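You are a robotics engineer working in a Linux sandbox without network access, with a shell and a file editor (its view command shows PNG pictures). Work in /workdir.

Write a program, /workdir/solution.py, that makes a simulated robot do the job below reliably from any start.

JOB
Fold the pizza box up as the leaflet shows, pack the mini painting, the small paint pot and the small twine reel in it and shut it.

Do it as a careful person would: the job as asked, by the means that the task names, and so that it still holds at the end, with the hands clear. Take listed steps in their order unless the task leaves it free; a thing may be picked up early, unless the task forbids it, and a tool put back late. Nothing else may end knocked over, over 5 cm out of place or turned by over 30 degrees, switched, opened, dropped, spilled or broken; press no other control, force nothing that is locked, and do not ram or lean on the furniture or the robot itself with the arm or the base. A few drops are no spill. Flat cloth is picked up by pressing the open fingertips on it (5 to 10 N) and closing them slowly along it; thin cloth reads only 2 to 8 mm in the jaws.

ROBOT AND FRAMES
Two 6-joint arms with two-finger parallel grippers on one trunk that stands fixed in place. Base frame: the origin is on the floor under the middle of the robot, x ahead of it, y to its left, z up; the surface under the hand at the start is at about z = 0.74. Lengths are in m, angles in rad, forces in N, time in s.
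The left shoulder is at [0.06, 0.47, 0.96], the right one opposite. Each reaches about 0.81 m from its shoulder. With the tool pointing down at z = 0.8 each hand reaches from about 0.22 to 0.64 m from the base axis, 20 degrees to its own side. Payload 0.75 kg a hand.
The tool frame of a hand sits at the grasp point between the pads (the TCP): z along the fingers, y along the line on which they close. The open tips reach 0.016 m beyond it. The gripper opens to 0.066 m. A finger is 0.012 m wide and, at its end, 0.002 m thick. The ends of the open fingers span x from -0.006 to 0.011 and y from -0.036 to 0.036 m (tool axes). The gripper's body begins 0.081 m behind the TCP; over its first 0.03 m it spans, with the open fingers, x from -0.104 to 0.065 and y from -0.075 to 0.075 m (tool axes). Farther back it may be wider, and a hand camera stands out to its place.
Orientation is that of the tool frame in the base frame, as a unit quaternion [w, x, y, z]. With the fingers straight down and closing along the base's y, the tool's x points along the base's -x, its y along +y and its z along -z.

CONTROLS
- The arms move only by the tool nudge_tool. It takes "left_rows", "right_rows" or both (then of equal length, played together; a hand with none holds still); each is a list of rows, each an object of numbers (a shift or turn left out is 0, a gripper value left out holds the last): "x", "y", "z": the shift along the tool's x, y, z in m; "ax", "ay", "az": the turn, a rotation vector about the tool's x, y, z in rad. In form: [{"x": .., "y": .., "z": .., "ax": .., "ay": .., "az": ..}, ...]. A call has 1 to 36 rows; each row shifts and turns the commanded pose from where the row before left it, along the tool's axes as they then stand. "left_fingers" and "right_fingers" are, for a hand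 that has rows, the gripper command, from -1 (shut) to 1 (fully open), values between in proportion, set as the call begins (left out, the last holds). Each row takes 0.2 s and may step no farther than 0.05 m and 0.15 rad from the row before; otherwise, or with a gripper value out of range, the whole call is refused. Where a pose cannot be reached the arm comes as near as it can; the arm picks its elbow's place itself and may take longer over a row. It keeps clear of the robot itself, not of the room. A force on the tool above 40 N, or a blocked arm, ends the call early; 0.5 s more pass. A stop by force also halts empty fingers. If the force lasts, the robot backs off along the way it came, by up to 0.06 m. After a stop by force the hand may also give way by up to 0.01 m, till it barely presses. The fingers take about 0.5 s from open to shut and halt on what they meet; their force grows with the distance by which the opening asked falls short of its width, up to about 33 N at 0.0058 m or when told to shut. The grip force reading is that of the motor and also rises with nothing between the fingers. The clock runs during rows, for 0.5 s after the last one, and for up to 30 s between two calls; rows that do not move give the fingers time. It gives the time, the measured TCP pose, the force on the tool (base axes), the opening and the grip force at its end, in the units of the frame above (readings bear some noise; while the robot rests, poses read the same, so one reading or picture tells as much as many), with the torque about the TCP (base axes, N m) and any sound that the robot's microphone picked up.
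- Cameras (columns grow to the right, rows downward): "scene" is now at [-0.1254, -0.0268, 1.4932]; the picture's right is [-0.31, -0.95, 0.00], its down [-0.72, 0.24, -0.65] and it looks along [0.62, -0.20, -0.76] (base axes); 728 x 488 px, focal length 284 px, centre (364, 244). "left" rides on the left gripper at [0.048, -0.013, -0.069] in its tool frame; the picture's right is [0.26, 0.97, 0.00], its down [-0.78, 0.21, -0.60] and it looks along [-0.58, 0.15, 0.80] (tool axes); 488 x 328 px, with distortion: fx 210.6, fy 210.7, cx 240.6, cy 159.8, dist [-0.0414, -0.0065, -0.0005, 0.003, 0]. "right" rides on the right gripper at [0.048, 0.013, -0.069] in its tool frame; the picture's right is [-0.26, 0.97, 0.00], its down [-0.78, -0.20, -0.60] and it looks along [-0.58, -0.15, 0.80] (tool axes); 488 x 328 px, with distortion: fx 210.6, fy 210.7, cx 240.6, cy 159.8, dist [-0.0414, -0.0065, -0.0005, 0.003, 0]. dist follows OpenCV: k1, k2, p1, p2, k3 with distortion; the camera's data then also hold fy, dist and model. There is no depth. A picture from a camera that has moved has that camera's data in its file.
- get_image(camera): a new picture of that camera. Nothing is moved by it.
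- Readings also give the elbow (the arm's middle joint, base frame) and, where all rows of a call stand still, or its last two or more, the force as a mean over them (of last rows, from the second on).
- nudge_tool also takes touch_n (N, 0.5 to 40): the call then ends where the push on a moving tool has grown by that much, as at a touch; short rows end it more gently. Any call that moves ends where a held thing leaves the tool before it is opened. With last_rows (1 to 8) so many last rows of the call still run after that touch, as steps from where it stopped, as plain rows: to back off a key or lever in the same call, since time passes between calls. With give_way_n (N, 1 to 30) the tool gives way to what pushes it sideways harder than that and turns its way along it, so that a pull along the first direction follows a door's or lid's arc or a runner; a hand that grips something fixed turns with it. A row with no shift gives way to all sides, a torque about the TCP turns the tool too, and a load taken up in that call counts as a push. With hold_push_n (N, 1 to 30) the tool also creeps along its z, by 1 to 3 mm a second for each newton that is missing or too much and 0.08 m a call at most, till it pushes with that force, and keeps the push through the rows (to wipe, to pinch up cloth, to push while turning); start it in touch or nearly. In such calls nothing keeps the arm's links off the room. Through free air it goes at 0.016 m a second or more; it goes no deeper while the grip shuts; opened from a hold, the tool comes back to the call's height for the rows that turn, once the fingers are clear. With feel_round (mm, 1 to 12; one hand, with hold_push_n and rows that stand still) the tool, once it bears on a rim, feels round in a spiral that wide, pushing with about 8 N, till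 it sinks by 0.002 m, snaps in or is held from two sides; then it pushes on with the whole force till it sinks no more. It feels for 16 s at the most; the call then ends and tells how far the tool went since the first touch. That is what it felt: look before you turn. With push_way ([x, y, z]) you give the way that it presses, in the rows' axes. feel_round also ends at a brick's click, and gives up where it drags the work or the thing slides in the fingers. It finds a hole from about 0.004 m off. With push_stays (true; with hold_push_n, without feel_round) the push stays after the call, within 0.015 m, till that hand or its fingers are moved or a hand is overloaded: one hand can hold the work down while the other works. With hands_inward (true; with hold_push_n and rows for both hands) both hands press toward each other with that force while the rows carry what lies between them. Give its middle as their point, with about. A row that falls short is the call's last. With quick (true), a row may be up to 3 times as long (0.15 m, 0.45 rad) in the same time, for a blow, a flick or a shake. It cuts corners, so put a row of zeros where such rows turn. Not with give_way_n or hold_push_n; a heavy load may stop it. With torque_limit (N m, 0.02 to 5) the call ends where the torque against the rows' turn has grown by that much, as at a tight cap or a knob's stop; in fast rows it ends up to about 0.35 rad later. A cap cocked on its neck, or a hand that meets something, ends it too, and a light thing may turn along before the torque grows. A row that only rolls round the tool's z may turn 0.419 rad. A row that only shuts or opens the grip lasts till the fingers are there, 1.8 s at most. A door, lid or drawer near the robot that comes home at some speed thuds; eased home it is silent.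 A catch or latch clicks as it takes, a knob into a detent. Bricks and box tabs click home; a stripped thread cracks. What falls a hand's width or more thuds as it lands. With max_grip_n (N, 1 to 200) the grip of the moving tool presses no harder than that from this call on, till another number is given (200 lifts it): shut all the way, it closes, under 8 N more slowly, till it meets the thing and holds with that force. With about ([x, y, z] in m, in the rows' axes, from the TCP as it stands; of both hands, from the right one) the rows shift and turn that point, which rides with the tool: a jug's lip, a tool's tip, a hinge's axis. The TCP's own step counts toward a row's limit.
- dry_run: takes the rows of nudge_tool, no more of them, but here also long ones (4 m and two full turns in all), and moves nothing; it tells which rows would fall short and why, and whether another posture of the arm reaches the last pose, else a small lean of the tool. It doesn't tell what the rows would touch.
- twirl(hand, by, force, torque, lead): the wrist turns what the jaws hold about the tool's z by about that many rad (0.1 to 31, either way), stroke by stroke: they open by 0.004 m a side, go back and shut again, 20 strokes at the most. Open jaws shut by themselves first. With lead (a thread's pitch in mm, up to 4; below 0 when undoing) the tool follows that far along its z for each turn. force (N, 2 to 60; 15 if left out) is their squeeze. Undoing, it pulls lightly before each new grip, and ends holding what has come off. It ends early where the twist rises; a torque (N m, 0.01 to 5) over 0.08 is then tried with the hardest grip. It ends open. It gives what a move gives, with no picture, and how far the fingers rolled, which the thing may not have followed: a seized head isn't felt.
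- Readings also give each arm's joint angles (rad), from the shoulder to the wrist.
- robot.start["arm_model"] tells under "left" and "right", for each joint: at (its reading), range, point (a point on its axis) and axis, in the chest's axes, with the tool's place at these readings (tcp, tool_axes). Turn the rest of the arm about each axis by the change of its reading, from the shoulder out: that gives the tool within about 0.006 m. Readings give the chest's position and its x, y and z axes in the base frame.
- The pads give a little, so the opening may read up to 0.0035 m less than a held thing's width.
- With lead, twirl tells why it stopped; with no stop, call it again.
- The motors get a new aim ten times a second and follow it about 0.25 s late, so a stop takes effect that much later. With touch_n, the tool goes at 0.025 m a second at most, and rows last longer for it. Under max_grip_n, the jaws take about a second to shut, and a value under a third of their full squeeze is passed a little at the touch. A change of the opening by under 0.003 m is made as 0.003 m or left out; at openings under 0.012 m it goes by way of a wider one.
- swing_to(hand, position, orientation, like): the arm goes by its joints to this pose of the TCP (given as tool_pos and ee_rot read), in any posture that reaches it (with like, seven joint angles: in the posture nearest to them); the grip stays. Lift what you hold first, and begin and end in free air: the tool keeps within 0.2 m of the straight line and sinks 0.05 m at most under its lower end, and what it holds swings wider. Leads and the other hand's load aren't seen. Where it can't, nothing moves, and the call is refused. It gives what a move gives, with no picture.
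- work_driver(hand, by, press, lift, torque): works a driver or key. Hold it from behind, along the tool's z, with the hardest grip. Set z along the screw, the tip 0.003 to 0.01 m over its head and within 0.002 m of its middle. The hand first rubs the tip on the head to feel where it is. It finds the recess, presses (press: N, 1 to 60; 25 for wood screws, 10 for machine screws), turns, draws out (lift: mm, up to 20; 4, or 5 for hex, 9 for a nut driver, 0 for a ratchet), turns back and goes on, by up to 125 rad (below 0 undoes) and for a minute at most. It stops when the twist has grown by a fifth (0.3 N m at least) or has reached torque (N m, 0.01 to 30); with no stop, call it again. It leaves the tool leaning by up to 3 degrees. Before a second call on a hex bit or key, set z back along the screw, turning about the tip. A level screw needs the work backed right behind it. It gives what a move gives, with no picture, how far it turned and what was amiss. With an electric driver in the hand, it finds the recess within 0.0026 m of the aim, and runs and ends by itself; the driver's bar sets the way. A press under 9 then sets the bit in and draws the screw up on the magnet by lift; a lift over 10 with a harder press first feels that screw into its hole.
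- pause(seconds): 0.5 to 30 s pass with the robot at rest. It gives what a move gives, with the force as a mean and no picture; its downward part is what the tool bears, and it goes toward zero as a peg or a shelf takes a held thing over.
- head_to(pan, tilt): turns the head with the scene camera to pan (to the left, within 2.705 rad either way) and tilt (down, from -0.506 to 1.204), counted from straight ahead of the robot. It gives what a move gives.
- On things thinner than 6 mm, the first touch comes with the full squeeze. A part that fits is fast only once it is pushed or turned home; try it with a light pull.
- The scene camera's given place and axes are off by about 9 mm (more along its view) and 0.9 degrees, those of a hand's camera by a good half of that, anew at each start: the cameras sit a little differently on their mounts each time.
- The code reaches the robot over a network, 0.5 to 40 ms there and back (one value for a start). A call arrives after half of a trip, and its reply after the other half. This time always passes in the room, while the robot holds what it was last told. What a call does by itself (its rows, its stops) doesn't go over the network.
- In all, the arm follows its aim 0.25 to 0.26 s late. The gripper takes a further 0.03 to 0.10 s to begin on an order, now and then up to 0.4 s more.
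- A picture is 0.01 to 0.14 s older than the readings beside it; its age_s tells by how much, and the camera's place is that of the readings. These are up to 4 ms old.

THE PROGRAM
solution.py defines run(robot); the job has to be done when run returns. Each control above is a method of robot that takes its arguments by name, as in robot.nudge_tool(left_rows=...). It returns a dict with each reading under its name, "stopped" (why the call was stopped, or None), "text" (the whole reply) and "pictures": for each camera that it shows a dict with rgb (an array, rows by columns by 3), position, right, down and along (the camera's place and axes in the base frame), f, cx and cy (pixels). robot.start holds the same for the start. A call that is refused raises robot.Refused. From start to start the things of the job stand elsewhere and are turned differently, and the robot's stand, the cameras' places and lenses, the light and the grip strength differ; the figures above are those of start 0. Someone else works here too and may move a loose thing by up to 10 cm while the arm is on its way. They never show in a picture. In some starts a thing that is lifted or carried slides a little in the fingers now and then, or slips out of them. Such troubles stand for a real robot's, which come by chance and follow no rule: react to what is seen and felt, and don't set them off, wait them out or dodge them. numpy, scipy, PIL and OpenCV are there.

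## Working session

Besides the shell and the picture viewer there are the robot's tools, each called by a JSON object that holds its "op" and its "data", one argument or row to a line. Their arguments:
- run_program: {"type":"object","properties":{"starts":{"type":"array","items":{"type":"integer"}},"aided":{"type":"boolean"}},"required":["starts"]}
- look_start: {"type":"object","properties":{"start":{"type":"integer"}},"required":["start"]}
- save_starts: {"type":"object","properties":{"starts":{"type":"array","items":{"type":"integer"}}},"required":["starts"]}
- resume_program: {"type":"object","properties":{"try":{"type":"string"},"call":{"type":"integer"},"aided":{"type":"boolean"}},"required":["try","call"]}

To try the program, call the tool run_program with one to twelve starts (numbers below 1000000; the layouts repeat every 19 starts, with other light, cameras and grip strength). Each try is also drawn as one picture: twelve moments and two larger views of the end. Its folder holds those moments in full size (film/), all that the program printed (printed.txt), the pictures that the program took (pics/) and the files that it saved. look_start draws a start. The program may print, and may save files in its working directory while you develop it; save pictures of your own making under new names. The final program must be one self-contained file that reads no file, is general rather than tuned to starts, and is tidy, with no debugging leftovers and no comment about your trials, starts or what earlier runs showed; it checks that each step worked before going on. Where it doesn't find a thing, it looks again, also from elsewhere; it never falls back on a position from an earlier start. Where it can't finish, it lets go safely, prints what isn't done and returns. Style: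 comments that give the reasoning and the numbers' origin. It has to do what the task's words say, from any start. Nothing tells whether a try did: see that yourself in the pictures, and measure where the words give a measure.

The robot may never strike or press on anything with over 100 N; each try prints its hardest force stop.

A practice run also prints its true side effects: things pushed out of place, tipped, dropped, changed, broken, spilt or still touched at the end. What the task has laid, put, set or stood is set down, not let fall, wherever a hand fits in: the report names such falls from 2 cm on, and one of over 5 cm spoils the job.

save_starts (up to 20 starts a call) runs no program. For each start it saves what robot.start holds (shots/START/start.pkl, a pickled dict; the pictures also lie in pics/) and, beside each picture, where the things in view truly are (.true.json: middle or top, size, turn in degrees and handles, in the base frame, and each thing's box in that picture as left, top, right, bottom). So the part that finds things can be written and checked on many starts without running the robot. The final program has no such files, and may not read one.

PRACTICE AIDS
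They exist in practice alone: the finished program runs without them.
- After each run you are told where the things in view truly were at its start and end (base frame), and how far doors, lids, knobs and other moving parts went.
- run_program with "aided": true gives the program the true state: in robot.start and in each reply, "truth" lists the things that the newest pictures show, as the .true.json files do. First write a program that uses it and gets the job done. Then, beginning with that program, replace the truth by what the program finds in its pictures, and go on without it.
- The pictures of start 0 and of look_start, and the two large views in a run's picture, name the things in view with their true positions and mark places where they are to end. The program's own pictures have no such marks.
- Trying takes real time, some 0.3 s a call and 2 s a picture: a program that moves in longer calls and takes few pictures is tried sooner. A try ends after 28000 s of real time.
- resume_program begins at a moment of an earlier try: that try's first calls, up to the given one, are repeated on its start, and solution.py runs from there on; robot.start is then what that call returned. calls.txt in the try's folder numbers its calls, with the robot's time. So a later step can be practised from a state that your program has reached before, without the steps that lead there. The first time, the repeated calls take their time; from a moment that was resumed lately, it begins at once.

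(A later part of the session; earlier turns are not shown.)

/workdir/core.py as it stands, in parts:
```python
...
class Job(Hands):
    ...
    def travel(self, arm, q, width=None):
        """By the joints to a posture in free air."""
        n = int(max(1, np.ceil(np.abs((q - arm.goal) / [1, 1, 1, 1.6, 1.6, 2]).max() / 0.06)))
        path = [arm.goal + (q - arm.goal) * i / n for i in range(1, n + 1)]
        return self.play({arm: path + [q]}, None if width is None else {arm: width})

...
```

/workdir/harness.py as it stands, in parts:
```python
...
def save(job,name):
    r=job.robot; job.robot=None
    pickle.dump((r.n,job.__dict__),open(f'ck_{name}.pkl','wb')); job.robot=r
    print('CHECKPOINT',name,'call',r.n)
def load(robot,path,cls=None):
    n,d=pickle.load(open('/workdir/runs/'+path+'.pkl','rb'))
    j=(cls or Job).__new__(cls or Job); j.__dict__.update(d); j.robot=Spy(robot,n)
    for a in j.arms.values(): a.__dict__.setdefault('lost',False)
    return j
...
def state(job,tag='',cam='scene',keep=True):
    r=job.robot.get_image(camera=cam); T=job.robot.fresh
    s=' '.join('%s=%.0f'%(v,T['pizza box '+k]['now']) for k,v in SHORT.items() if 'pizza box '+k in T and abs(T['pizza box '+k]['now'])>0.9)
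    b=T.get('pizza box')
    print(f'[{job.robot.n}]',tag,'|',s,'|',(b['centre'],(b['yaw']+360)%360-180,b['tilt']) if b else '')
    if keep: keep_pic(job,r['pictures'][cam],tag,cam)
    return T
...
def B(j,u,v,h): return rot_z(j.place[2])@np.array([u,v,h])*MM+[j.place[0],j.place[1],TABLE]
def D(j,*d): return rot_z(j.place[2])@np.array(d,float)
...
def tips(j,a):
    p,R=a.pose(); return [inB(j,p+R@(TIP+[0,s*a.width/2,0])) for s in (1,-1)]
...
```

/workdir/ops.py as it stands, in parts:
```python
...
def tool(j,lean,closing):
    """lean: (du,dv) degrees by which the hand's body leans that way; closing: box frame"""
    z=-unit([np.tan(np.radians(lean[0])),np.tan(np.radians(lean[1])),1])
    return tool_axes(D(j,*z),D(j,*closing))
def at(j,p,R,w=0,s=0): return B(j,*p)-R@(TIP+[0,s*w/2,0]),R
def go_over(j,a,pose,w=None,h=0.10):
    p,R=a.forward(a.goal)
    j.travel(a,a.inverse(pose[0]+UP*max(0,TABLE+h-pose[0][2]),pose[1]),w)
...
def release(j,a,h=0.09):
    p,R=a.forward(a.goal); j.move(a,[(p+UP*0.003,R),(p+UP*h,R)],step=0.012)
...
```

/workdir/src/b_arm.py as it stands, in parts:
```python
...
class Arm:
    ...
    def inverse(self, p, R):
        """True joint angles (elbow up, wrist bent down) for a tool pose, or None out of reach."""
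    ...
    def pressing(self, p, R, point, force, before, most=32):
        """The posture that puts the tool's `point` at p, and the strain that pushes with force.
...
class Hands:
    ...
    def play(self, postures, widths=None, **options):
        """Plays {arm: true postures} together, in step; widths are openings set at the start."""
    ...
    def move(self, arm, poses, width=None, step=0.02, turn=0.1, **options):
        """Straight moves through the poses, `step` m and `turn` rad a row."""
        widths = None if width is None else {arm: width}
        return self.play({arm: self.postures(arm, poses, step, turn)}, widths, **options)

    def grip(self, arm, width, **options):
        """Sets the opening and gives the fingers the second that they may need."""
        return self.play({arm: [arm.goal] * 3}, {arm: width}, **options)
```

View /workdir/tmp/m.png

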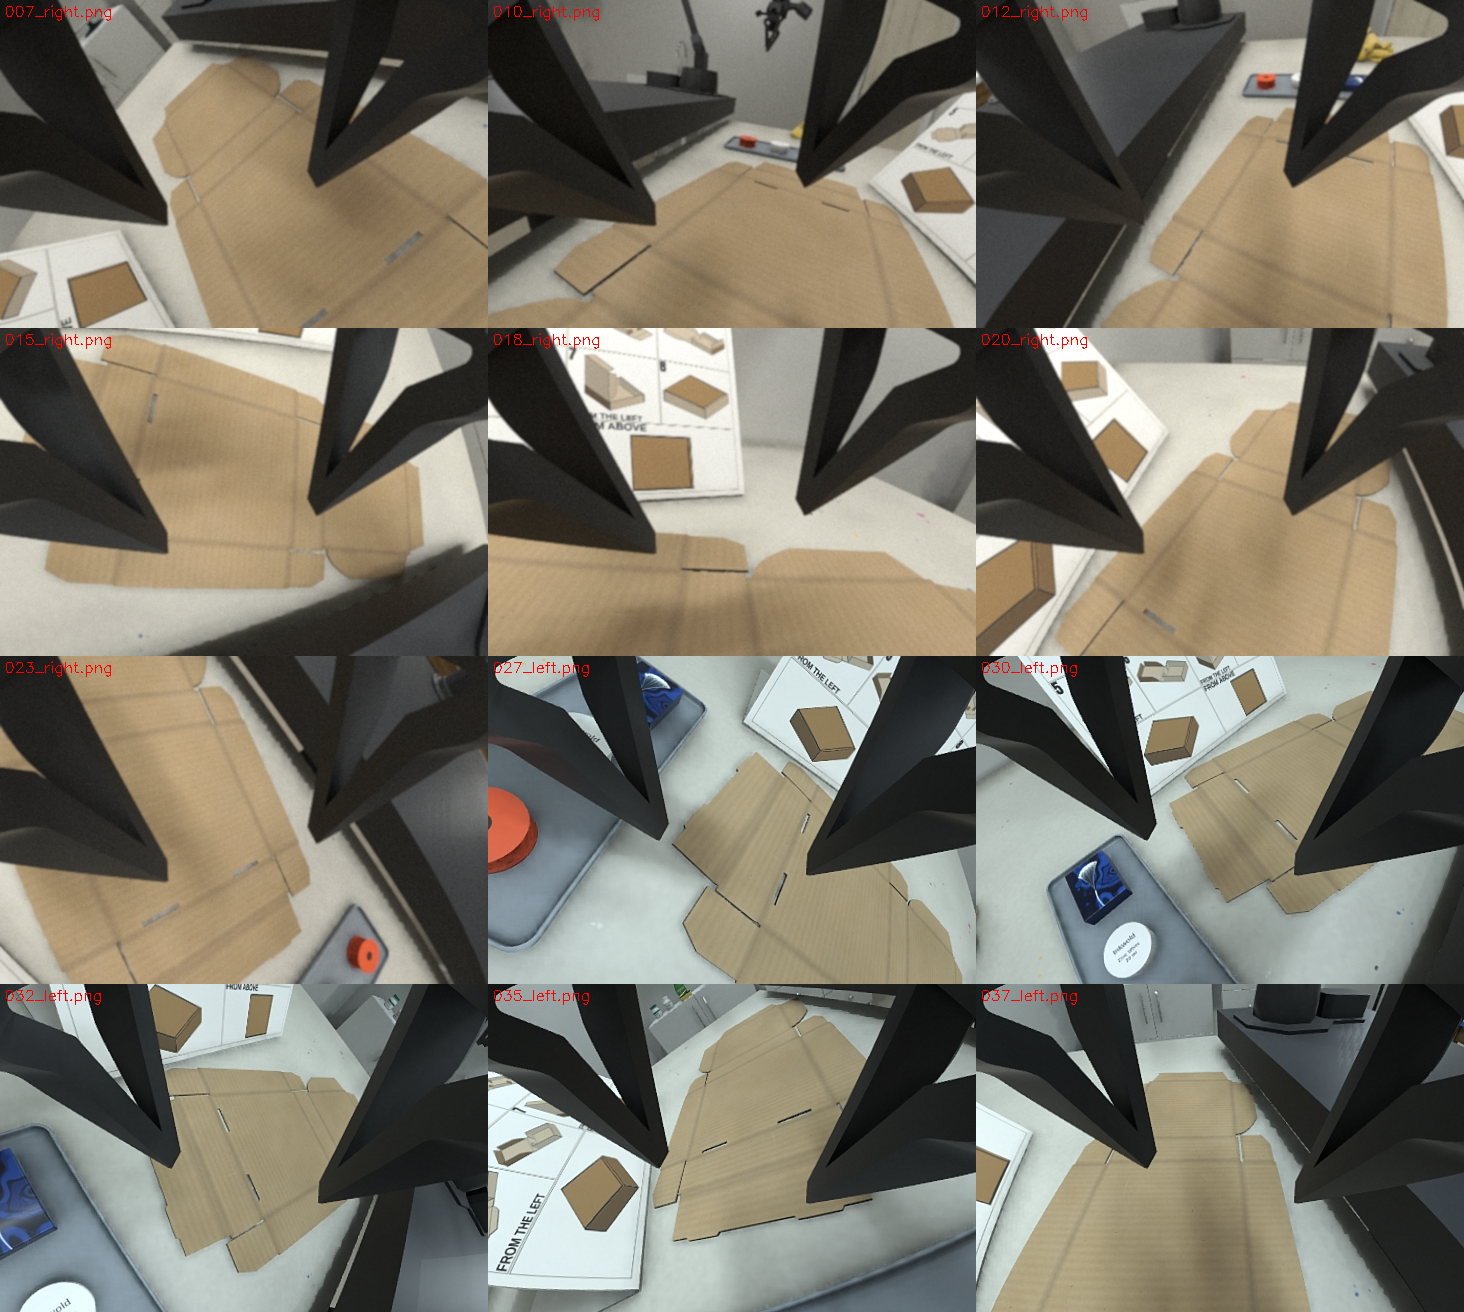

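```bash
cd /workdir; cat > solution.py <<'EOF'
import sys; sys.path.insert(0,'/workdir')
from ops import *
def run(robot):
    j=load(robot,'049_start12/ck_pressed'); a=j.arms['right']; l=j.arms['left']
    def say(tag):
        j.robot.get_image(camera='scene'); T=j.robot.fresh
        print(tag,[T['pizza box '+k]['now'] for k in ('front wall','wall top','inner wall') if 'pizza box '+k in T],np.round(j.robot.last['left_contact_force']),'w %.1f g %.0f'%(l.width*1e3,j.robot.last['left_grip_force']),'P',tips(j,l)[1].round(),[x for x in j.robot.last['text'].split('\n') if ':' not in x[:24]])
    for u in (0,-50,50):
        R=tool(j,(-5,0),(0,1,0))
        go_over(j,l,at(j,(u,92,60),R),0.035); j.move(l,[at(j,(u,92,16),R)],step=0.012); say('down')
        j.grip(l,0); say('shut')
        for f in (8,16,26):
            j.play({l:[l.pressing(B(j,u,93,15),R,TIP,-UP*f,l.goal)]*3}); say(f)
        j.move(l,[at(j,(u,93,12),R)]); j.grip(l,0.035); say('open'); release(j,l,0.06)
    state(j,'pressed'); save(j,'pressed')
EOF
```

```text
(no output)
```

{"op": "resume_program", "data": {
  "try": "049_start12",
  "call": 430,
  "aided": true
}}

```text
start 12: the program crashed; ended at 577 s after 30 calls; force stops 0; side effects: none; picture: runs/050_start12/film.png
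truly, at the start (base frame, m): pizza box middle [0.368, -0.109, 0.741], turned 165.0 degrees; mini painting middle [0.455, 0.193, 0.752], turned -92.0 degrees; pizza box inside top [0.367, -0.11, 0.743], turned 165.0 degrees; small paint pot middle [0.365, 0.197, 0.754], turned -92.0 degrees; small twine reel middle [0.288, 0.199, 0.754], turned -92.0 degrees; pizza box right side middle [0.256, -0.079, 0.741], turned to 0.0 degrees (shut 90.0, open 0.0); pizza box right front ear middle [0.287, 0.039, 0.741], turned to -0.0 degrees (shut 90.0, open 0.0); pizza box front wall middle [0.399, 0.008, 0.741], turned to -0.0 degrees (shut 90.0, open 0.0); pizza box right back ear middle [0.226, -0.196, 0.741], turned to 0.0 degrees (shut 90.0, open 0.0); pizza box wall top middle [0.406, 0.034, 0.741], turned to -0.0 degrees (shut 90.0, open 0.0); pizza box inner wall middle [0.412, 0.06, 0.741], turned to 0.0 degrees (shut 90.0, open 0.0); pizza box back wall middle [0.337, -0.226, 0.741], turned to -0.0 degrees (shut 90.0, open 0.0); pizza box left side middle [0.48, -0.138, 0.741], turned to 0.0 degrees (shut 90.0, open 0.0); pizza box left front ear middle [0.511, -0.02, 0.741], turned to -0.0 degrees (shut 90.0, open 0.0); pizza box left back ear middle [0.449, -0.255, 0.741], turned to 0.0 degrees (shut 90.0, open 0.0); kit tray middle [0.375, 0.196, 0.745], turned -92.0 degrees
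truly, at the end (base frame, m): pizza box middle [0.386, -0.122, 0.742], turned 178.0 degrees; mini painting middle [0.455, 0.193, 0.752], turned -92.0 degrees; pizza box inside top [0.386, -0.124, 0.743], turned 178.0 degrees; small paint pot middle [0.365, 0.197, 0.754], turned -92.0 degrees; small twine reel middle [0.288, 0.199, 0.754], turned -92.0 degrees; pizza box back wall middle [0.382, -0.243, 0.742], turned to -0.1 degrees (shut 90.0, open 0.0); pizza box wall top middle [0.389, -0.029, 0.791], turned to 69.7 degrees (shut 90.0, open 0.0); pizza box left back ear middle [0.448, -0.217, 0.766], turned to 91.0 degrees (shut 90.0, open 0.0); pizza box right back ear middle [0.318, -0.213, 0.765], turned to 90.6 degrees (shut 90.0, open 0.0); pizza box inner wall middle [0.389, -0.032, 0.768], turned to 108.7 degrees (shut 90.0, open 0.0); pizza box front wall middle [0.389, -0.025, 0.766], turned to 89.8 degrees (shut 90.0, open 0.0); pizza box left side middle [0.478, -0.125, 0.766], turned to 88.4 degrees (shut 90.0, open 0.0); pizza box right side middle [0.294, -0.119, 0.766], turned to 90.0 degrees (shut 90.0, open 0.0); pizza box lid middle [0.378, -0.358, 0.741], turned to 0.0 degrees (shut 90.0, open 0.0); pizza box left lid wing middle [0.484, -0.365, 0.742], turned to 0.3 degrees (shut 90.0, open 0.0); pizza box right lid wing middle [0.273, -0.358, 0.742], turned to 0.2 degrees (shut 90.0, open 0.0)
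truly, parts that move: pizza box right side turns from 90 (shut) to 0 (open) degrees: 0 at the start, 0 to 90 on the way, 90 at the end; pizza box right front ear turns from 90 (shut) to 0 (open) degrees: -0 at the start, -0 to -0 on the way, -0 at the end; pizza box front wall turns from 90 (shut) to 0 (open) degrees: -0 at the start, -0 to 90 on the way, 89.8 at the end; pizza box right back ear turns from 90 (shut) to 0 (open) degrees: 0 at the start, 0 to 90.9 on the way, 90.6 at the end; pizza box wall top turns from 90 (shut) to 0 (open) degrees: -0 at the start, -0 to 72.3 on the way, 69.7 at the end; pizza box inner wall turns from 90 (shut) to 0 (open) degrees: 0 at the start, 0 to 110 on the way, 108.7 at the end; pizza box back wall turns from 90 (shut) to 0 (open) degrees: -0 at the start, -0.5 to -0 on the way, -0.1 at the end; pizza box left side turns from 90 (shut) to 0 (open) degrees: 0 at the start, 0 to 90 on the way, 88.4 at the end
down [89.2, 71.8, 101.4] [ 1. -1.  4.] w 35.0 g 0 P [ 0. 75. 15.] ["left joints allow a turn about the tool's z of: [4.014, -1.92]"]
shut [90.0, 70.6, 109.5] [ 2. -3.  5.] w 8.1 g 33 P [ 0. 89. 14.] ["left joints allow a turn about the tool's z of: [4.014, -1.92]"]
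8 [90.0, 70.6, 109.5] [-0.  1.  3.] w 8.1 g 33 P [ 0. 89. 14.] ["left joints allow a turn about the tool's z of: [4.014, -1.92]"]
16 [90.0, 70.8, 109.4] [-0.  1. 10.] w 8.1 g 33 P [ 0. 89. 14.] ["left joints allow a turn about the tool's z of: [4.014, -1.92]"]
26 [89.9, 71.1, 109.1] [ 2. -3. 16.] w 8.1 g 33 P [ 0. 89. 14.] ["left joints allow a turn about the tool's z of: [4.014, -1.92]"]
open [89.8, 69.8, 108.4] [ 1. -1.  2.] w 35.3 g 0 P [ 1. 76. 10.] ["left joints allow a turn about the tool's z of: [4.014, -1.92]"]
down [89.8, 69.8, 108.4] [-3.  6.  3.] w 35.3 g 0 P [-52.  76.  13.] ["left joints allow a turn about the tool's z of: [4.189, -1.92]"]
shut [90.0, 70.1, 110.0] [-2.  5.  4.] w 8.1 g 33 P [-52.  89.  13.] ["left joints allow a turn about the tool's z of: [4.189, -1.92]"]
8 [90.0, 70.1, 110.0] [  5. -10.   5.] w 8.1 g 33 P [-52.  89.  13.] ["left joints allow a turn about the tool's z of: [4.014, -1.92]"]
16 [90.0, 70.2, 110.0] [  5. -12.   9.] w 8.1 g 33 P [-52.  89.  13.] ["left joints allow a turn about the tool's z of: [4.014, -1.92]"]
26 [90.0, 70.4, 109.8] [  6. -12.  16.] w 8.1 g 33 P [-53.  91.  12.] ["left joints allow a turn about the tool's z of: [4.189, -1.92]"]
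open [89.8, 69.7, 108.7] [-5. 11.  2.] w 35.3 g 0 P [-51.  77.   7.] ["left joints allow a turn about the tool's z of: [4.189, -1.92]"]
Traceback (most recent call last):
  File "solution.py", line 10, in run
    go_over(j,l,at(j,(u,92,60),R),0.035); j.move(l,[at(j,(u,92,16),R)],step=0.012); say('down')
    ~~~~~~~^^^^^^^^^^^^^^^^^^^^^^^^^^^^^
  File "/workdir/ops.py", line 104, in go_over
    j.travel(a,a.inverse(pose[0]+UP*max(0,TABLE+h-pose[0][2]),pose[1]),w)
    ~~~~~~~~^^^^^^^^^^^^^^^^^^^^^^^^^^^^^^^^^^^^^^^^^^^^^^^^^^^^^^^^^^^^^
  File "/workdir/core.py", line 701, in travel
    n = int(max(1, np.ceil(np.abs((q - arm.goal) / [1, 1, 1, 1.6, 1.6, 2]).max() / 0.06)))
                                   ~~^~~~~~~~~~
TypeError: unsupported operand type(s) for -: 'NoneType' and 'float'
```

```bash
cd /workdir; cat > solution.py <<'EOF'
import sys; sys.path.insert(0,'/workdir')
from ops import *
def run(robot):
    j=load(robot,'049_start12/ck_pressed'); a=j.arms['right']; l=j.arms['left']
    def say(tag):
        j.robot.get_image(camera='scene'); T=j.robot.fresh
        print(tag,[T['pizza box '+k]['now'] for k in ('front wall','wall top','inner wall') if 'pizza box '+k in T],np.round(j.robot.last['left_contact_force']),'w %.1f g %.0f'%(l.width*1e3,j.robot.last['left_grip_force']),'P',tips(j,l)[1].round())
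    R=tool(j,(-5,0),(0,1,0)); u=0
    go_over(j,l,at(j,(u,92,60),R),0.035); j.move(l,[at(j,(u,92,12),R)],step=0.012)
    j.grip(l,0); say('shut'); j.grip(l,0.035); release(j,l,0.06); say('open')
    for u in (0,-45,35):
        R=tool(j,(0,10),(-1,0,0))
        go_over(j,l,at(j,(u,90,60),R),0.0); j.move(l,[at(j,(u,90,60),R)],step=0.012)
        for f in (10,20,31):
            j.play({l:[l.pressing(B(j,u,90,52),R,TIP,-UP*f,l.goal,36)]*2}); say((u,f))
        release(j,l,0.03); say('rest')
    j.travel(l,l.inverse(PARK['left'],DOWN)); release(j,a)
    for k,(u,v) in enumerate(((0,20),(40,45))):
        R=tool(j,(0,-15),(-1,0,0)); 
        if R[:,0]@D(j,0,1,0)>0: R=tool(j,(0,-15),(1,0,0))
        print(a.inverse(*at(j,(u,v,12),R)))
        go_over(j,a,at(j,(u,v,12),R),OPEN); j.move(a,[at(j,(u,v,12),R)]); state(j,'in','right')
    save(j,'pressed')
EOF
```

```text
(no output)
```

{"op": "resume_program", "data": {
  "try": "049_start12",
  "call": 430,
  "aided": true
}}

```text
start 12: the program ran to its end; ended at 606 s after 46 calls; force stops 0; side effects: kit box left side is still touched; picture: runs/051_start12/film.png
truly, at the start (base frame, m): pizza box middle [0.368, -0.109, 0.741], turned 165.0 degrees; mini painting middle [0.455, 0.193, 0.752], turned -92.0 degrees; pizza box inside top [0.367, -0.11, 0.743], turned 165.0 degrees; small paint pot middle [0.365, 0.197, 0.754], turned -92.0 degrees; small twine reel middle [0.288, 0.199, 0.754], turned -92.0 degrees; pizza box right side middle [0.256, -0.079, 0.741], turned to 0.0 degrees (shut 90.0, open 0.0); pizza box right front ear middle [0.287, 0.039, 0.741], turned to -0.0 degrees (shut 90.0, open 0.0); pizza box front wall middle [0.399, 0.008, 0.741], turned to -0.0 degrees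 (shut 90.0, open 0.0); pizza box right back ear middle [0.226, -0.196, 0.741], turned to 0.0 degrees (shut 90.0, open 0.0); pizza box wall top middle [0.406, 0.034, 0.741], turned to -0.0 degrees (shut 90.0, open 0.0); pizza box inner wall middle [0.412, 0.06, 0.741], turned to 0.0 degrees (shut 90.0, open 0.0); pizza box back wall middle [0.337, -0.226, 0.741], turned to -0.0 degrees (shut 90.0, open 0.0); pizza box left side middle [0.48, -0.138, 0.741], turned to 0.0 degrees (shut 90.0, open 0.0); pizza box left front ear middle [0.511, -0.02, 0.741], turned to -0.0 degrees (shut 90.0, open 0.0); pizza box left back ear middle [0.449, -0.255, 0.741], turned to 0.0 degrees (shut 90.0, open 0.0); kit tray middle [0.375, 0.196, 0.745], turned -92.0 degrees
truly, at the end (base frame, m): pizza box middle [0.39, -0.117, 0.742], turned 178.0 degrees; mini painting middle [0.455, 0.193, 0.752], turned -92.0 degrees; pizza box inside top [0.389, -0.119, 0.743], turned 178.0 degrees; small paint pot middle [0.365, 0.197, 0.754], turned -92.0 degrees; small twine reel middle [0.288, 0.199, 0.754], turned -92.0 degrees; pizza box left front ear middle [0.456, -0.026, 0.766], turned to 89.6 degrees (shut 90.0, open 0.0); pizza box wall top middle [0.393, -0.024, 0.791], turned to 69.9 degrees (shut 90.0, open 0.0); pizza box left side middle [0.482, -0.121, 0.766], turned to 88.3 degrees (shut 90.0, open 0.0); pizza box inner wall middle [0.393, -0.028, 0.768], turned to 108.0 degrees (shut 90.0, open 0.0); pizza box front wall middle [0.393, -0.021, 0.766], turned to 89.7 degrees (shut 90.0, open 0.0); pizza box left back ear middle [0.451, -0.212, 0.766], turned to 91.0 degrees (shut 90.0, open 0.0); pizza box right side middle [0.298, -0.114, 0.766], turned to 90.0 degrees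 (shut 90.0, open 0.0); pizza box back wall middle [0.385, -0.238, 0.742], turned to 0.0 degrees (shut 90.0, open 0.0); pizza box right back ear middle [0.322, -0.208, 0.765], turned to 90.7 degrees (shut 90.0, open 0.0); box leaflet middle [0.643, -0.112, 0.873], turned -87.0 degrees; kit tray middle [0.375, 0.196, 0.745], turned -92.0 degrees
truly, parts that move: pizza box right side turns from 90 (shut) to 0 (open) degrees: 0 at the start, 0 to 90 on the way, 90 at the end; pizza box right front ear turns from 90 (shut) to 0 (open) degrees: -0 at the start, -0 to -0 on the way, -0 at the end; pizza box front wall turns from 90 (shut) to 0 (open) degrees: -0 at the start, -0 to 90 on the way, 89.7 at the end; pizza box right back ear turns from 90 (shut) to 0 (open) degrees: 0 at the start, 0 to 90.8 on the way, 90.7 at the end; pizza box wall top turns from 90 (shut) to 0 (open) degrees: -0 at the start, -0 to 71.8 on the way, 69.9 at the end; pizza box inner wall turns from 90 (shut) to 0 (open) degrees: 0 at the start, 0 to 109.8 on the way, 108 at the end; pizza box back wall turns from 90 (shut) to 0 (open) degrees: -0 at the start, -0.5 to -0 on the way, 0 at the end; pizza box left side turns from 90 (shut) to 0 (open) degrees: 0 at the start, 0 to 88.4 on the way, 88.3 at the end
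shut [90.0, 70.3, 109.8] [ 2. -3.  5.] w 8.1 g 33 P [ 0. 90.  9.]
open [89.8, 69.8, 108.7] [ 2. -3. -4.] w 35.0 g 0 P [ 0. 76. 69.]
(0, 10) [89.8, 69.9, 108.5] [-1.  1. 13.] w 0.0 g 25 P [-2. 91. 53.]
(0, 20) [89.8, 70.1, 108.3] [-2.  3. 23.] w 0.0 g 25 P [-2. 91. 52.]
(0, 31) [89.7, 70.0, 108.3] [  8. -14.  33.] w 0.0 g 24 P [-2. 91. 52.]
rest [89.8, 69.8, 108.5] [ 2. -1. -5.] w 0.0 g 25 P [ 1. 91. 80.]
(-45, 10) [89.8, 70.0, 108.3] [ 3. -5. 14.] w 0.0 g 25 P [-49.  91.  53.]
(-45, 20) [89.7, 69.9, 108.2] [ 4. -9. 21.] w 0.0 g 24 P [-49.  91.  52.]
(-45, 31) [89.7, 70.0, 108.2] [-2.  3. 29.] w 0.0 g 25 P [-49.  91.  52.]
rest [89.7, 69.8, 108.3] [ 0. -1. -5.] w 0.0 g 25 P [-46.  88.  82.]
(35, 10) [89.8, 70.0, 108.1] [ 1. -0. 14.] w 0.0 g 24 P [35. 93. 52.]
(35, 20) [89.7, 70.2, 107.8] [ 7. -9. 21.] w 0.0 g 25 P [35. 93. 52.]
(35, 31) [89.7, 70.1, 107.9] [  9. -11.  32.] w 0.0 g 24 P [35. 93. 52.]
rest [89.7, 69.9, 108.0] [-0.  1. -5.] w 0.0 g 24 P [36. 90. 85.]
[ 0.8  0.7  1.6  0.3  0.7 -1. ]
[473] in | fS=88 nS=90 fFE=90 nBE=91 F=90 T=70 I=108 | ([0.385, -0.119, 0.742], -1.0, 0)
[ 0.8  0.8  1.4  0.3  0.8 -1. ]
[476] in | fS=88 nS=90 fFE=90 nBE=91 F=90 T=70 I=108 | ([0.389, -0.117, 0.742], -2.0, 0)
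CHECKPOINT pressed call 476
```

```bash
cd /workdir; python3 - <<'EOF'
import cv2,glob,numpy as np
fs=sorted(glob.glob('runs/051_start12/pics/*right.png'))[-2:]
cv2.imwrite('tmp/m.png',np.vstack([cv2.resize(cv2.imread(f)[::-1,::-1],None,fx=2,fy=2,interpolation=cv2.INTER_CUBIC) for f in fs]))
EOF
```

```text
(no output)
```

View /workdir/tmp/m.png

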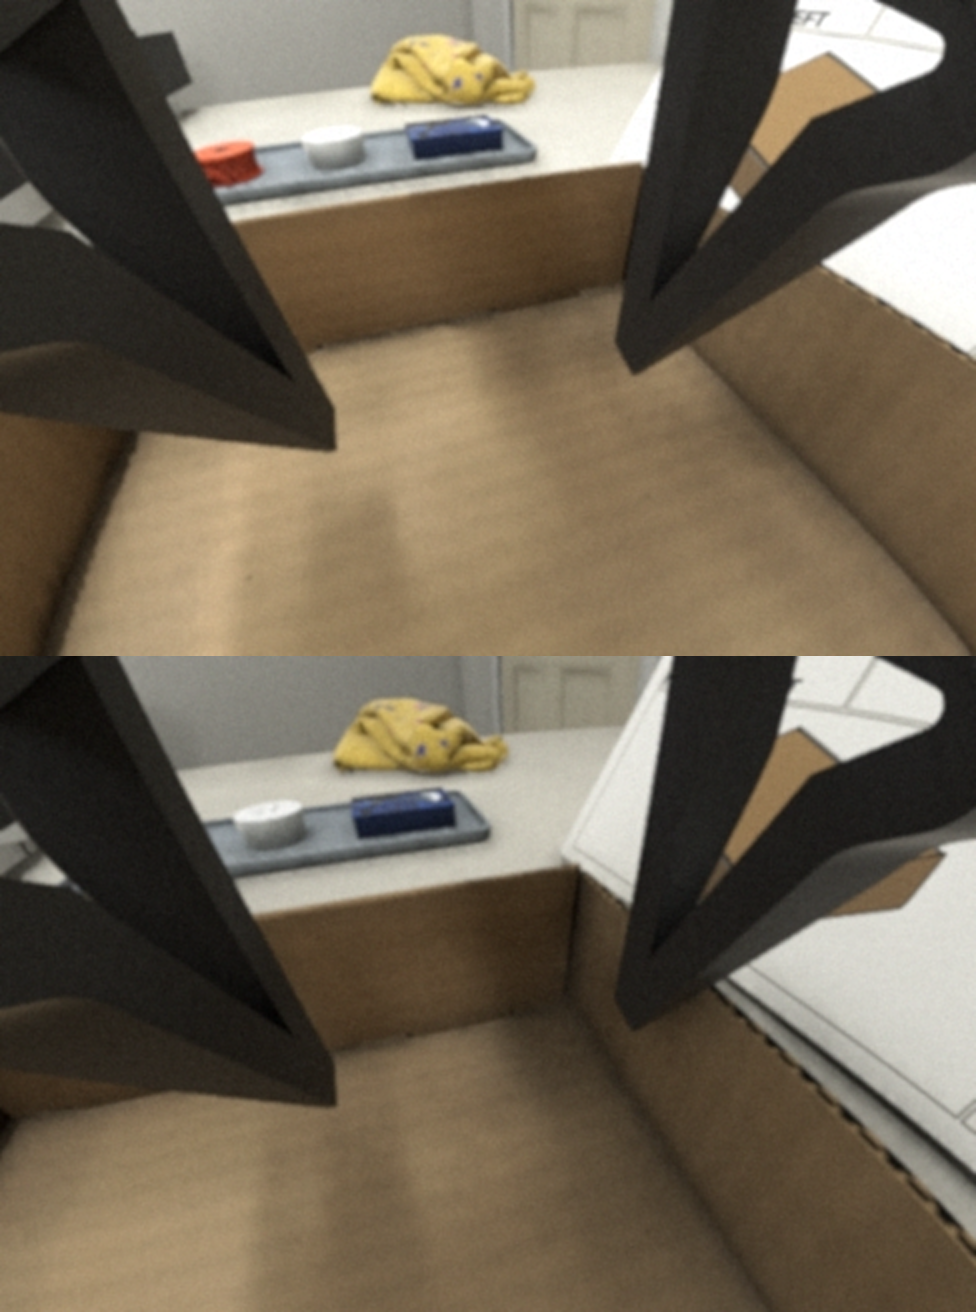

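```bash
cd /workdir; python3 - <<'EOF'
import json,glob,numpy as np,collections
acc=collections.defaultdict(list)
for s in range(19):
    T={}
    for f in glob.glob(f'shots/{s}/pics/*.true.json'):
        for t in json.load(open(f))['things']: T[t['name']]=t
    b=T['pizza box']; c=np.array(b['centre'][:2])
    P=[(k,np.array(t['pivot'][:2])) for k,t in T.items() if k in ('pizza box front wall','pizza box wall top','pizza box inner wall','pizza box back wall','pizza box lid','pizza box lid flap')]
    A=np.array([p for k,p in P]+[c]); u,sv,vt=np.linalg.svd(A-A.mean(0)); d=vt[0]*np.sign(vt[0][1]); n=np.array([d[1],-d[0]])
    for k,t in T.items():
        if 'pivot' in t and k.startswith('pizza'):
            for w in ('pivot','centre'):
                p=np.array(t[w][:2])-c; acc[k,w].append([p@n*1e3,p@d*1e3])
            for h in t.get('handles',[]): p=np.array(h[:2])-c; acc[k,'handle'].append([p@n*1e3,p@d*1e3])
np.set_printoptions(precision=2,suppress=True)
for k in sorted(acc): a=np.array(acc[k]); print(k,len(a),a.mean(0),a.std(0)/np.sqrt(len(a)))
EOF
```

```text
('pizza box back wall', 'centre') 19 [  -0.1 -120.7] [0.12 0.1 ]
('pizza box back wall', 'pivot') 19 [  0.02 -96.38] [0.08 0.09]
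('pizza box front wall', 'centre') 19 [  0.13 120.93] [0.07 0.1 ]
('pizza box front wall', 'pivot') 19 [-0.07 96.75] [0.08 0.09]
('pizza box inner wall', 'centre') 19 [  0.13 175.11] [0.09 0.08]
('pizza box inner wall', 'handle') 19 [  0.17 190.92] [0.09 0.08]
('pizza box inner wall', 'pivot') 19 [ -0.03 151.49] [0.07 0.11]
('pizza box left back ear', 'centre') 17 [ 115.57 -120.07] [0.11 0.1 ]
('pizza box left back ear', 'handle') 17 [ 105.86 -140.58] [0.12 0.1 ]
('pizza box left back ear', 'pivot') 17 [116.26 -93.25] [0.11 0.08]
('pizza box left front ear', 'centre') 19 [115.6  122.53] [0.07 0.08]
('pizza box left front ear', 'handle') 19 [105.95 145.2 ] [0.08 0.1 ]
('pizza box left front ear', 'pivot') 19 [116.32  93.19] [0.07 0.09]
('pizza box left lid wing', 'centre') 1 [ 105.9  -239.34] [0. 0.]
('pizza box left lid wing', 'handle') 1 [ 118.81 -249.85] [0. 0.]
('pizza box left lid wing', 'pivot') 1 [  87.13 -236.22] [0. 0.]
('pizza box left side', 'centre') 19 [115.73  -0.05] [0.1  0.09]
('pizza box left side', 'pivot') 19 [91.6   0.04] [0.11 0.09]
('pizza box lid', 'centre') 3 [   0.35 -235.77] [0.3  0.16]
('pizza box lid', 'pivot') 3 [   0.26 -144.28] [0.14 0.19]
('pizza box right back ear', 'centre') 15 [-115.57 -119.99] [0.13 0.11]
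('pizza box right back ear', 'handle') 15 [-111.32 -140.51] [0.11 0.12]
('pizza box right back ear', 'pivot') 15 [-116.41  -93.  ] [0.09 0.1 ]
('pizza box right front ear', 'centre') 17 [-115.51  122.56] [0.08 0.09]
('pizza box right front ear', 'handle') 17 [-111.14  145.4 ] [0.09 0.09]
('pizza box right front ear', 'pivot') 17 [-116.23   93.37] [0.08 0.09]
('pizza box right side', 'centre') 18 [-115.64    0.17] [0.1 0.1]
('pizza box right side', 'pivot') 18 [-91.55   0.02] [0.1 0.1]
('pizza box wall top', 'centre') 19 [  0.18 148.22] [0.08 0.08]
('pizza box wall top', 'pivot') 19 [  0.07 144.76] [0.07 0.08]
```

```bash
cd /workdir; cat > solution.py <<'EOF'
import sys; sys.path.insert(0,'/workdir')
from ops import *
def run(robot):
    j=load(robot,'049_start12/ck_pressed'); a=j.arms['right']; l=j.arms['left']
    def say(tag):
        j.robot.get_image(camera='scene'); T=j.robot.fresh
        print(tag,[T['pizza box '+k]['now'] for k in ('front wall','wall top','inner wall') if 'pizza box '+k in T],np.round(j.robot.last['left_contact_force']),'w %.1f g %.0f'%(l.width*1e3,j.robot.last['left_grip_force']),'P',tips(j,l)[1].round())
    R=tool(j,(-5,0),(0,1,0)); u=-10
    go_over(j,l,at(j,(u,93,60),R),0.03)
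    for g in (8,12,17,24):
        j.move(l,[at(j,(u,93,24),R)],0.025,step=0.012)
        j.grip(l,0,max_grip_n=g); j.grip(l,0); say(('shut',g))
        for f in (16,30):
            j.play({l:[l.pressing(B(j,u,93,12),R,TIP,-UP*f,l.goal,36)]*3}); say(f)
        j.play({l:[l.pressing(B(j,u,93,12),R,TIP,-UP*12,l.goal,36)]*2})
        j.grip(l,0.025); say('open')
    release(j,l,0.06)
    state(j,'pressed'); save(j,'pressed')
EOF
```

```text
(no output)
```

{"op": "resume_program", "data": {
  "try": "049_start12",
  "call": 430,
  "aided": true
}}

```text
start 12: the program ran to its end; ended at 594 s after 47 calls; force stops 0; side effects: none; picture: runs/052_start12/film.png
truly, at the start (base frame, m): pizza box middle [0.368, -0.109, 0.741], turned 165.0 degrees; mini painting middle [0.455, 0.193, 0.752], turned -92.0 degrees; pizza box inside top [0.367, -0.11, 0.743], turned 165.0 degrees; small paint pot middle [0.365, 0.197, 0.754], turned -92.0 degrees; small twine reel middle [0.288, 0.199, 0.754], turned -92.0 degrees; pizza box right side middle [0.256, -0.079, 0.741], turned to 0.0 degrees (shut 90.0, open 0.0); pizza box right front ear middle [0.287, 0.039, 0.741], turned to -0.0 degrees (shut 90.0, open 0.0); pizza box front wall middle [0.399, 0.008, 0.741], turned to -0.0 degrees (shut 90.0, open 0.0); pizza box right back ear middle [0.226, -0.196, 0.741], turned to 0.0 degrees (shut 90.0, open 0.0); pizza box wall top middle [0.406, 0.034, 0.741], turned to -0.0 degrees (shut 90.0, open 0.0); pizza box inner wall middle [0.412, 0.06, 0.741], turned to 0.0 degrees (shut 90.0, open 0.0); pizza box back wall middle [0.337, -0.226, 0.741], turned to -0.0 degrees (shut 90.0, open 0.0); pizza box left side middle [0.48, -0.138, 0.741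], turned to 0.0 degrees (shut 90.0, open 0.0); pizza box left front ear middle [0.511, -0.02, 0.741], turned to -0.0 degrees (shut 90.0, open 0.0); pizza box left back ear middle [0.449, -0.255, 0.741], turned to 0.0 degrees (shut 90.0, open 0.0); kit tray middle [0.375, 0.196, 0.745], turned -92.0 degrees
truly, at the end (base frame, m): pizza box middle [0.384, -0.121, 0.741], turned 178.0 degrees; mini painting middle [0.455, 0.193, 0.752], turned -92.0 degrees; pizza box inside top [0.384, -0.123, 0.743], turned 178.0 degrees; small paint pot middle [0.365, 0.197, 0.754], turned -92.0 degrees; small twine reel middle [0.288, 0.199, 0.754], turned -92.0 degrees; pizza box wall top middle [0.387, -0.028, 0.79], turned to 82.4 degrees (shut 90.0, open 0.0); pizza box back wall middle [0.381, -0.242, 0.742], turned to 0.0 degrees (shut 90.0, open 0.0); pizza box inner wall middle [0.387, -0.032, 0.767], turned to 96.6 degrees (shut 90.0, open 0.0); pizza box front wall middle [0.387, -0.025, 0.766], turned to 89.4 degrees (shut 90.0, open 0.0); pizza box left back ear middle [0.447, -0.216, 0.766], turned to 90.8 degrees (shut 90.0, open 0.0); pizza box right back ear middle [0.317, -0.213, 0.765], turned to 90.5 degrees (shut 90.0, open 0.0); pizza box left side middle [0.476, -0.124, 0.766], turned to 88.9 degrees (shut 90.0, open 0.0); pizza box right side middle [0.293, -0.119, 0.766], turned to 90.0 degrees (shut 90.0, open 0.0); pizza box lid middle [0.378, -0.358, 0.742], turned to -0.0 degrees (shut 90.0, open 0.0); pizza box left lid wing middle [0.484, -0.364, 0.742], turned to 0.3 degrees (shut 90.0, open 0.0); pizza box right lid wing middle [0.272, -0.358, 0.742], turned to 0.2 degrees (shut 90.0, open 0.0)
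truly, parts that move: pizza box right side turns from 90 (shut) to 0 (open) degrees: 0 at the start, 0 to 90 on the way, 90 at the end; pizza box right front ear turns from 90 (shut) to 0 (open) degrees: -0 at the start, -0 to -0 on the way, -0 at the end; pizza box front wall turns from 90 (shut) to 0 (open) degrees: -0 at the start, -0 to 89.9 on the way, 89.4 at the end; pizza box right back ear turns from 90 (shut) to 0 (open) degrees: 0 at the start, 0 to 90.8 on the way, 90.5 at the end; pizza box wall top turns from 90 (shut) to 0 (open) degrees: -0 at the start, -0 to 82.9 on the way, 82.4 at the end; pizza box inner wall turns from 90 (shut) to 0 (open) degrees: 0 at the start, 0 to 105.2 on the way, 96.6 at the end; pizza box back wall turns from 90 (shut) to 0 (open) degrees: -0 at the start, -0.2 to 5.3 on the way, 0 at the end; pizza box left side turns from 90 (shut) to 0 (open) degrees: 0 at the start, 0 to 88.9 on the way, 88.9 at the end
('shut', 8) [89.3, 71.5, 101.8] [ 1. -1.  4.] w 12.7 g 8 P [-11.  88.  20.]
16 [89.3, 71.3, 102.2] [ 2. -5. 10.] w 13.9 g 8 P [-13.  88.   4.]
30 [89.3, 71.2, 102.4] [ 3. -5. 22.] w 13.9 g 8 P [-13.  88.   2.]
open [89.3, 71.4, 101.9] [ 4. -7.  2.] w 24.8 g 0 P [-12.  83.   3.]
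('shut', 12) [89.1, 73.6, 97.7] [-0.  5. -3.] w 15.2 g 10 P [-6. 89. 24.]
16 [89.1, 73.2, 98.5] [-2.  5. 14.] w 15.5 g 11 P [-12.  90.   6.]
30 [89.2, 71.9, 100.9] [-1.  3. 24.] w 14.9 g 10 P [-12.  91.   2.]
open [89.0, 72.7, 98.2] [ 1. -2.  0.] w 24.8 g 0 P [-12.  88.   3.]
('shut', 17) [89.4, 70.5, 103.8] [ 5. -4. -4.] w 13.0 g 15 P [-6. 91. 23.]
16 [89.9, 75.1, 105.2] [-4.  9. 12.] w 8.7 g 15 P [-13.  93.   3.]
30 [89.7, 76.6, 103.8] [ 7. -9. 24.] w 8.4 g 15 P [-13.  93.   2.]
open [89.6, 76.9, 102.0] [-6.  9.  2.] w 25.4 g 0 P [-13.  83.   4.]
('shut', 24) [89.7, 77.7, 102.7] [  6. -10.   0.] w 8.4 g 24 P [-10.  87.  26.]
   [469] heard: click, click
16 [89.9, 80.7, 99.7] [-5.  7. 23.] w 8.7 g 20 P [-10.  87.  20.]
30 [89.7, 82.9, 97.6] [-2.  4. 23.] w 8.4 g 19 P [-14.  91.   4.]
open [89.4, 82.4, 96.6] [-6.  9.  2.] w 25.4 g 0 P [-13.  84.   5.]
[477] pressed | fS=89 nS=90 fBE=91 nBE=90 F=89 T=82 I=97 | ([0.384, -0.121, 0.741], -2.0, 0)
CHECKPOINT pressed call 477
```

```bash
cd /workdir; cat runs/046_start12/solution.py; cat runs/046_start12/printed.txt | cut -c1-200 | head -60; cat runs/038_start12/solution.py; ls -la --time-style=full-iso runs/046_start12 runs/044_start12 | cut -c30-120
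```

```text
import sys; sys.path.insert(0,'/workdir')
from ops import *
def run(robot):
    j=load(robot,'040_start12/ck_held'); a=j.arms['right']; l=j.arms['left']
    release(j,l); j.travel(l,l.inverse(PARK['left']+[0,-0.15,0],DOWN)); print(sync_truth(j))
    flatten(j,a,(91.7,0),(1,0),47.9,'fS',1,['fS','fFE'])
    flatten(j,a,(-91.7,0),(-1,0),47.9,'nS',-1,['nS','nFE'])
    hold(j,l,0,185,tool(j,(-10,28),(-0.35,1,0))); state(j,'held'); save(j,'held')
    for s,e,key in ((-1,-1,'nBE'),(1,-1,'fBE'),(1,1,'fFE'),(-1,1,'nFE')): ear(j,a,s,e,key,20*(e>0))
    release(j,l); j.travel(l,l.inverse(PARK['left']+[0,-0.15,0],DOWN)); state(j,'ears'); sync_truth(j); save(j,'ears')
    lip(j,a); sync_truth(j)
    hold(j,a,0,-35,tool(j,(0,-20),(-1,0,0)),20)
    raise_front(j,l); j.travel(l,l.inverse(PARK['left']+[0,-0.2,0],DOWN)); release(j,a); sync_truth(j)
    shift(j,a,-1,(0.375,-0.11,0)); hold(j,a,0,-65,tool(j,(0,-30),(1,0,0)),20); state(j,'front'); save(j,'front')
    roll(j,l); state(j,'rolled'); save(j,'rolled')
[ 381. -188.   -1.]
t36/22 A [46. -1.  5.] w 23.9 F [10. -0. 24.] g 6 fS=143 fFE=-19 [0.376, -0.189, 0.741]
t36/17 A [45.  0.  5.] w 19.8 F [ 8. -3. 24.] g 9 fS=148 fFE=-27 [0.372, -0.188, 0.741]
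t33/14 A [42.  0.  7.] w 17.0 F [ 6. -5. 23.] g 10 fS=150 fFE=-33 [0.368, -0.189, 0.741]
fS rest fS=85 fFE=-14 [ 364. -188.    2.]
t36/22 A [-38.   3.   4.] w 24.2 F [-16.  -8.  32.] g 8 nS=149 nFE=-34 [0.373, -0.186, 0.741]
t36/17 A [-36.   3.   4.] w 18.6 F [-14.  -6.  31.] g 4 nS=159 nFE=-71 [0.375, -0.186, 0.741]
t33/14 A [-29.   4.   5.] w 16.1 F [-3.  1. 23.] g 9 nS=162 nFE=-78 [0.382, -0.186, 0.741]
nS rest nS=91 nFE=-39 [ 379. -189.    0.]
[224] held | fS=85 nS=91 fFE=-13 nFE=-39 fBE=-14 nBE=-39 | ([0.378, -0.189, 0.742], 0.0, 0)
CHECKPOINT held call 224
['nBE=112 nS=88', 'nBE=138 nS=83', 6.8, 'nBE=172 nS=91', 'nBE=92 nS=86'] [ 378.  -188.    -0.2]
['fBE=98 fS=83', 'fBE=136 fS=76', 6.8, 'fBE=172 fS=87', 'fBE=92 fS=81'] [ 378.  -187.     0.2]
['fFE=122 fS=91', 'fFE=141 fS=74', 15.2, 'fFE=165 fS=81', 'fFE=92 fS=78'] [ 378. -187.    0.]
['nFE=93 nS=88', 'nFE=146 nS=89', 12.7, 'nFE=164 nS=83', 'nFE=90 nS=82'] [ 382. -189.    2.]
[287] ears | fS=78 nS=82 fFE=92 nFE=90 fBE=92 nBE=91 | ([0.382, -0.188, 0.742], 2.0, 0)
CHECKPOINT ears call 288
  miss 3.9 at t -2.6
lip F=-0 T=15 I=17 rest F=-0 T=0 I=1
lip F=-0 T=1 I=2 rest F=-0 T=1 I=2
F=0 T=0 I=3
rest F=0 T=0 I=3
moved [ 382.  -114.    -0.7]
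[345] front | fS=78 nS=90 fFE=92 nFE=90 fBE=91 nBE=91 | ([0.382, -0.114, 0.741], -1.0, 0)
CHECKPOINT front call 345
F=0 T=0 I=3
(90, 35, 56) F=0 T=0 I=3 fS=78 fFE=92 [-6.  8.  1.] w 56.1 g 0 [ 1. -1.  1.]
(92, 60, 56) F=0 T=0 I=3 fS=78 fFE=92 [-6.  6.  2.] w 56.1 g 0 [ 2. -1.  1.]
(92, 80, 56) F=0 T=0 I=3 fS=78 fFE=91 [-6. 10.  1.] w 56.1 g 0 [ 2. -1.  0.]
(92, 95, 50) F=0 T=0 I=3 fS=78 fFE=91 [-5. 11.  2.] w 49.9 g 0 [ 2. -1.  1.]
(92, 110, 46) F=0 T=0 I=3 fS=78 fFE=91 [-7. 12.  1.] w 45.9 g 0 [-0.  0.  1.]
(91, 125, 41) F=0 T=0 I=3 fS=78 fFE=91 [-7. 13.  2.] w 40.9 g 0 [ 2. -1. -0.]
(90, 138, 35) F=0 T=0 I=3 fS=78 fFE=91 [  9. -17.  -3.] w 35.0 g 0 [ 1. -1. -1.]
(90, 150, 28) F=0 T=0 I=3 fS=78 fFE=91 [ 10. -17.  -4.] w 27.9 g 0 [-0. -0. -2.]
(90, 162, 20) F=0 T=0 I=3 fS=78 fFE=91 [  9. -16.  -4.] w 20.1 g 0 [ 0. -0. -2.]
(90, 172, 14) F=0 T=0 I=3 fS=78 fFE=91 [ 10. -16.  -4.] w 13.9 g 0 [ 1. -0. -1.]
(90, 180, 8) F=0 T=0 I=3 fS=78 fFE=91 [  9. -15.  -4.] w 8.1 g 0 [ 1. -0. -0.]
shut F=0 T=0 I=3 fS=78 fFE=91 0.0
rest F=0 T=0 I=3 fS=78 fFE=91
[380] rolled | fS=78 nS=90 fFE=91 nFE=89 fBE=91 nBE=91 I=3 | ([0.382, -0.114, 0.741], -1.0, 0)
CHECKPOINT rolled call 380
import sys; sys.path.insert(0,'/workdir')
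from ops import *
def run(robot):
    j=load(robot,'037_start12/ck_moved'); a=j.arms['right']
    wall(j,a,(-91.7,0),(-1,0),47.9,'nS',s=-1,verbose=True); state(j,'near'); save(j,'near')
    print(np.mean(j.errs,0),np.std(j.errs,0))


4096 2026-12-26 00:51:47.269178404 +0000 .
4096 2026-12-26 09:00:12.506414450 +0000 ..
6716 1970-01-01 00:00:00.000000000 +0000 calls.txt
1881 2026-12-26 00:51:38.923054055 +0000 ck_ears.pkl
5022 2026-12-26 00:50:31.571684872 +0000 ck_held.pkl
4096 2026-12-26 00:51:47.253178404 +0000 film
4791 1970-01-01 00:00:00.000000000 +0000 film.png
4096 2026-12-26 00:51:38.910203446 +0000 pics
1479 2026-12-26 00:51:38.923054055 +0000 printed.txt
9584 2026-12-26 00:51:38.509178035 +0000 sheet.png
 704 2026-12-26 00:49:41.532350501 +0000 solution.py



4096 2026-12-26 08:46:36.594380036 +0000 .
4096 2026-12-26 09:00:12.506414450 +0000 ..
8459 1970-01-01 00:00:00.000000000 +0000 calls.txt
0062 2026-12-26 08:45:24.551338334 +0000 ck_ears.pkl
0729 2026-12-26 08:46:05.518378726 +0000 ck_front.pkl
2976 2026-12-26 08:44:28.529480444 +0000 ck_held.pkl
4747 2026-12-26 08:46:23.702935063 +0000 ck_rolled.pkl
4096 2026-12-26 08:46:36.574380036 +0000 film
4508 1970-01-01 00:00:00.000000000 +0000 film.png
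4096 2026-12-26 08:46:23.643669080 +0000 pics
2588 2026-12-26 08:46:23.702935063 +0000 printed.txt
2772 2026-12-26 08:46:23.698379493 +0000 sheet.png
1007 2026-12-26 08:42:37.571394121 +0000 solution.py
```

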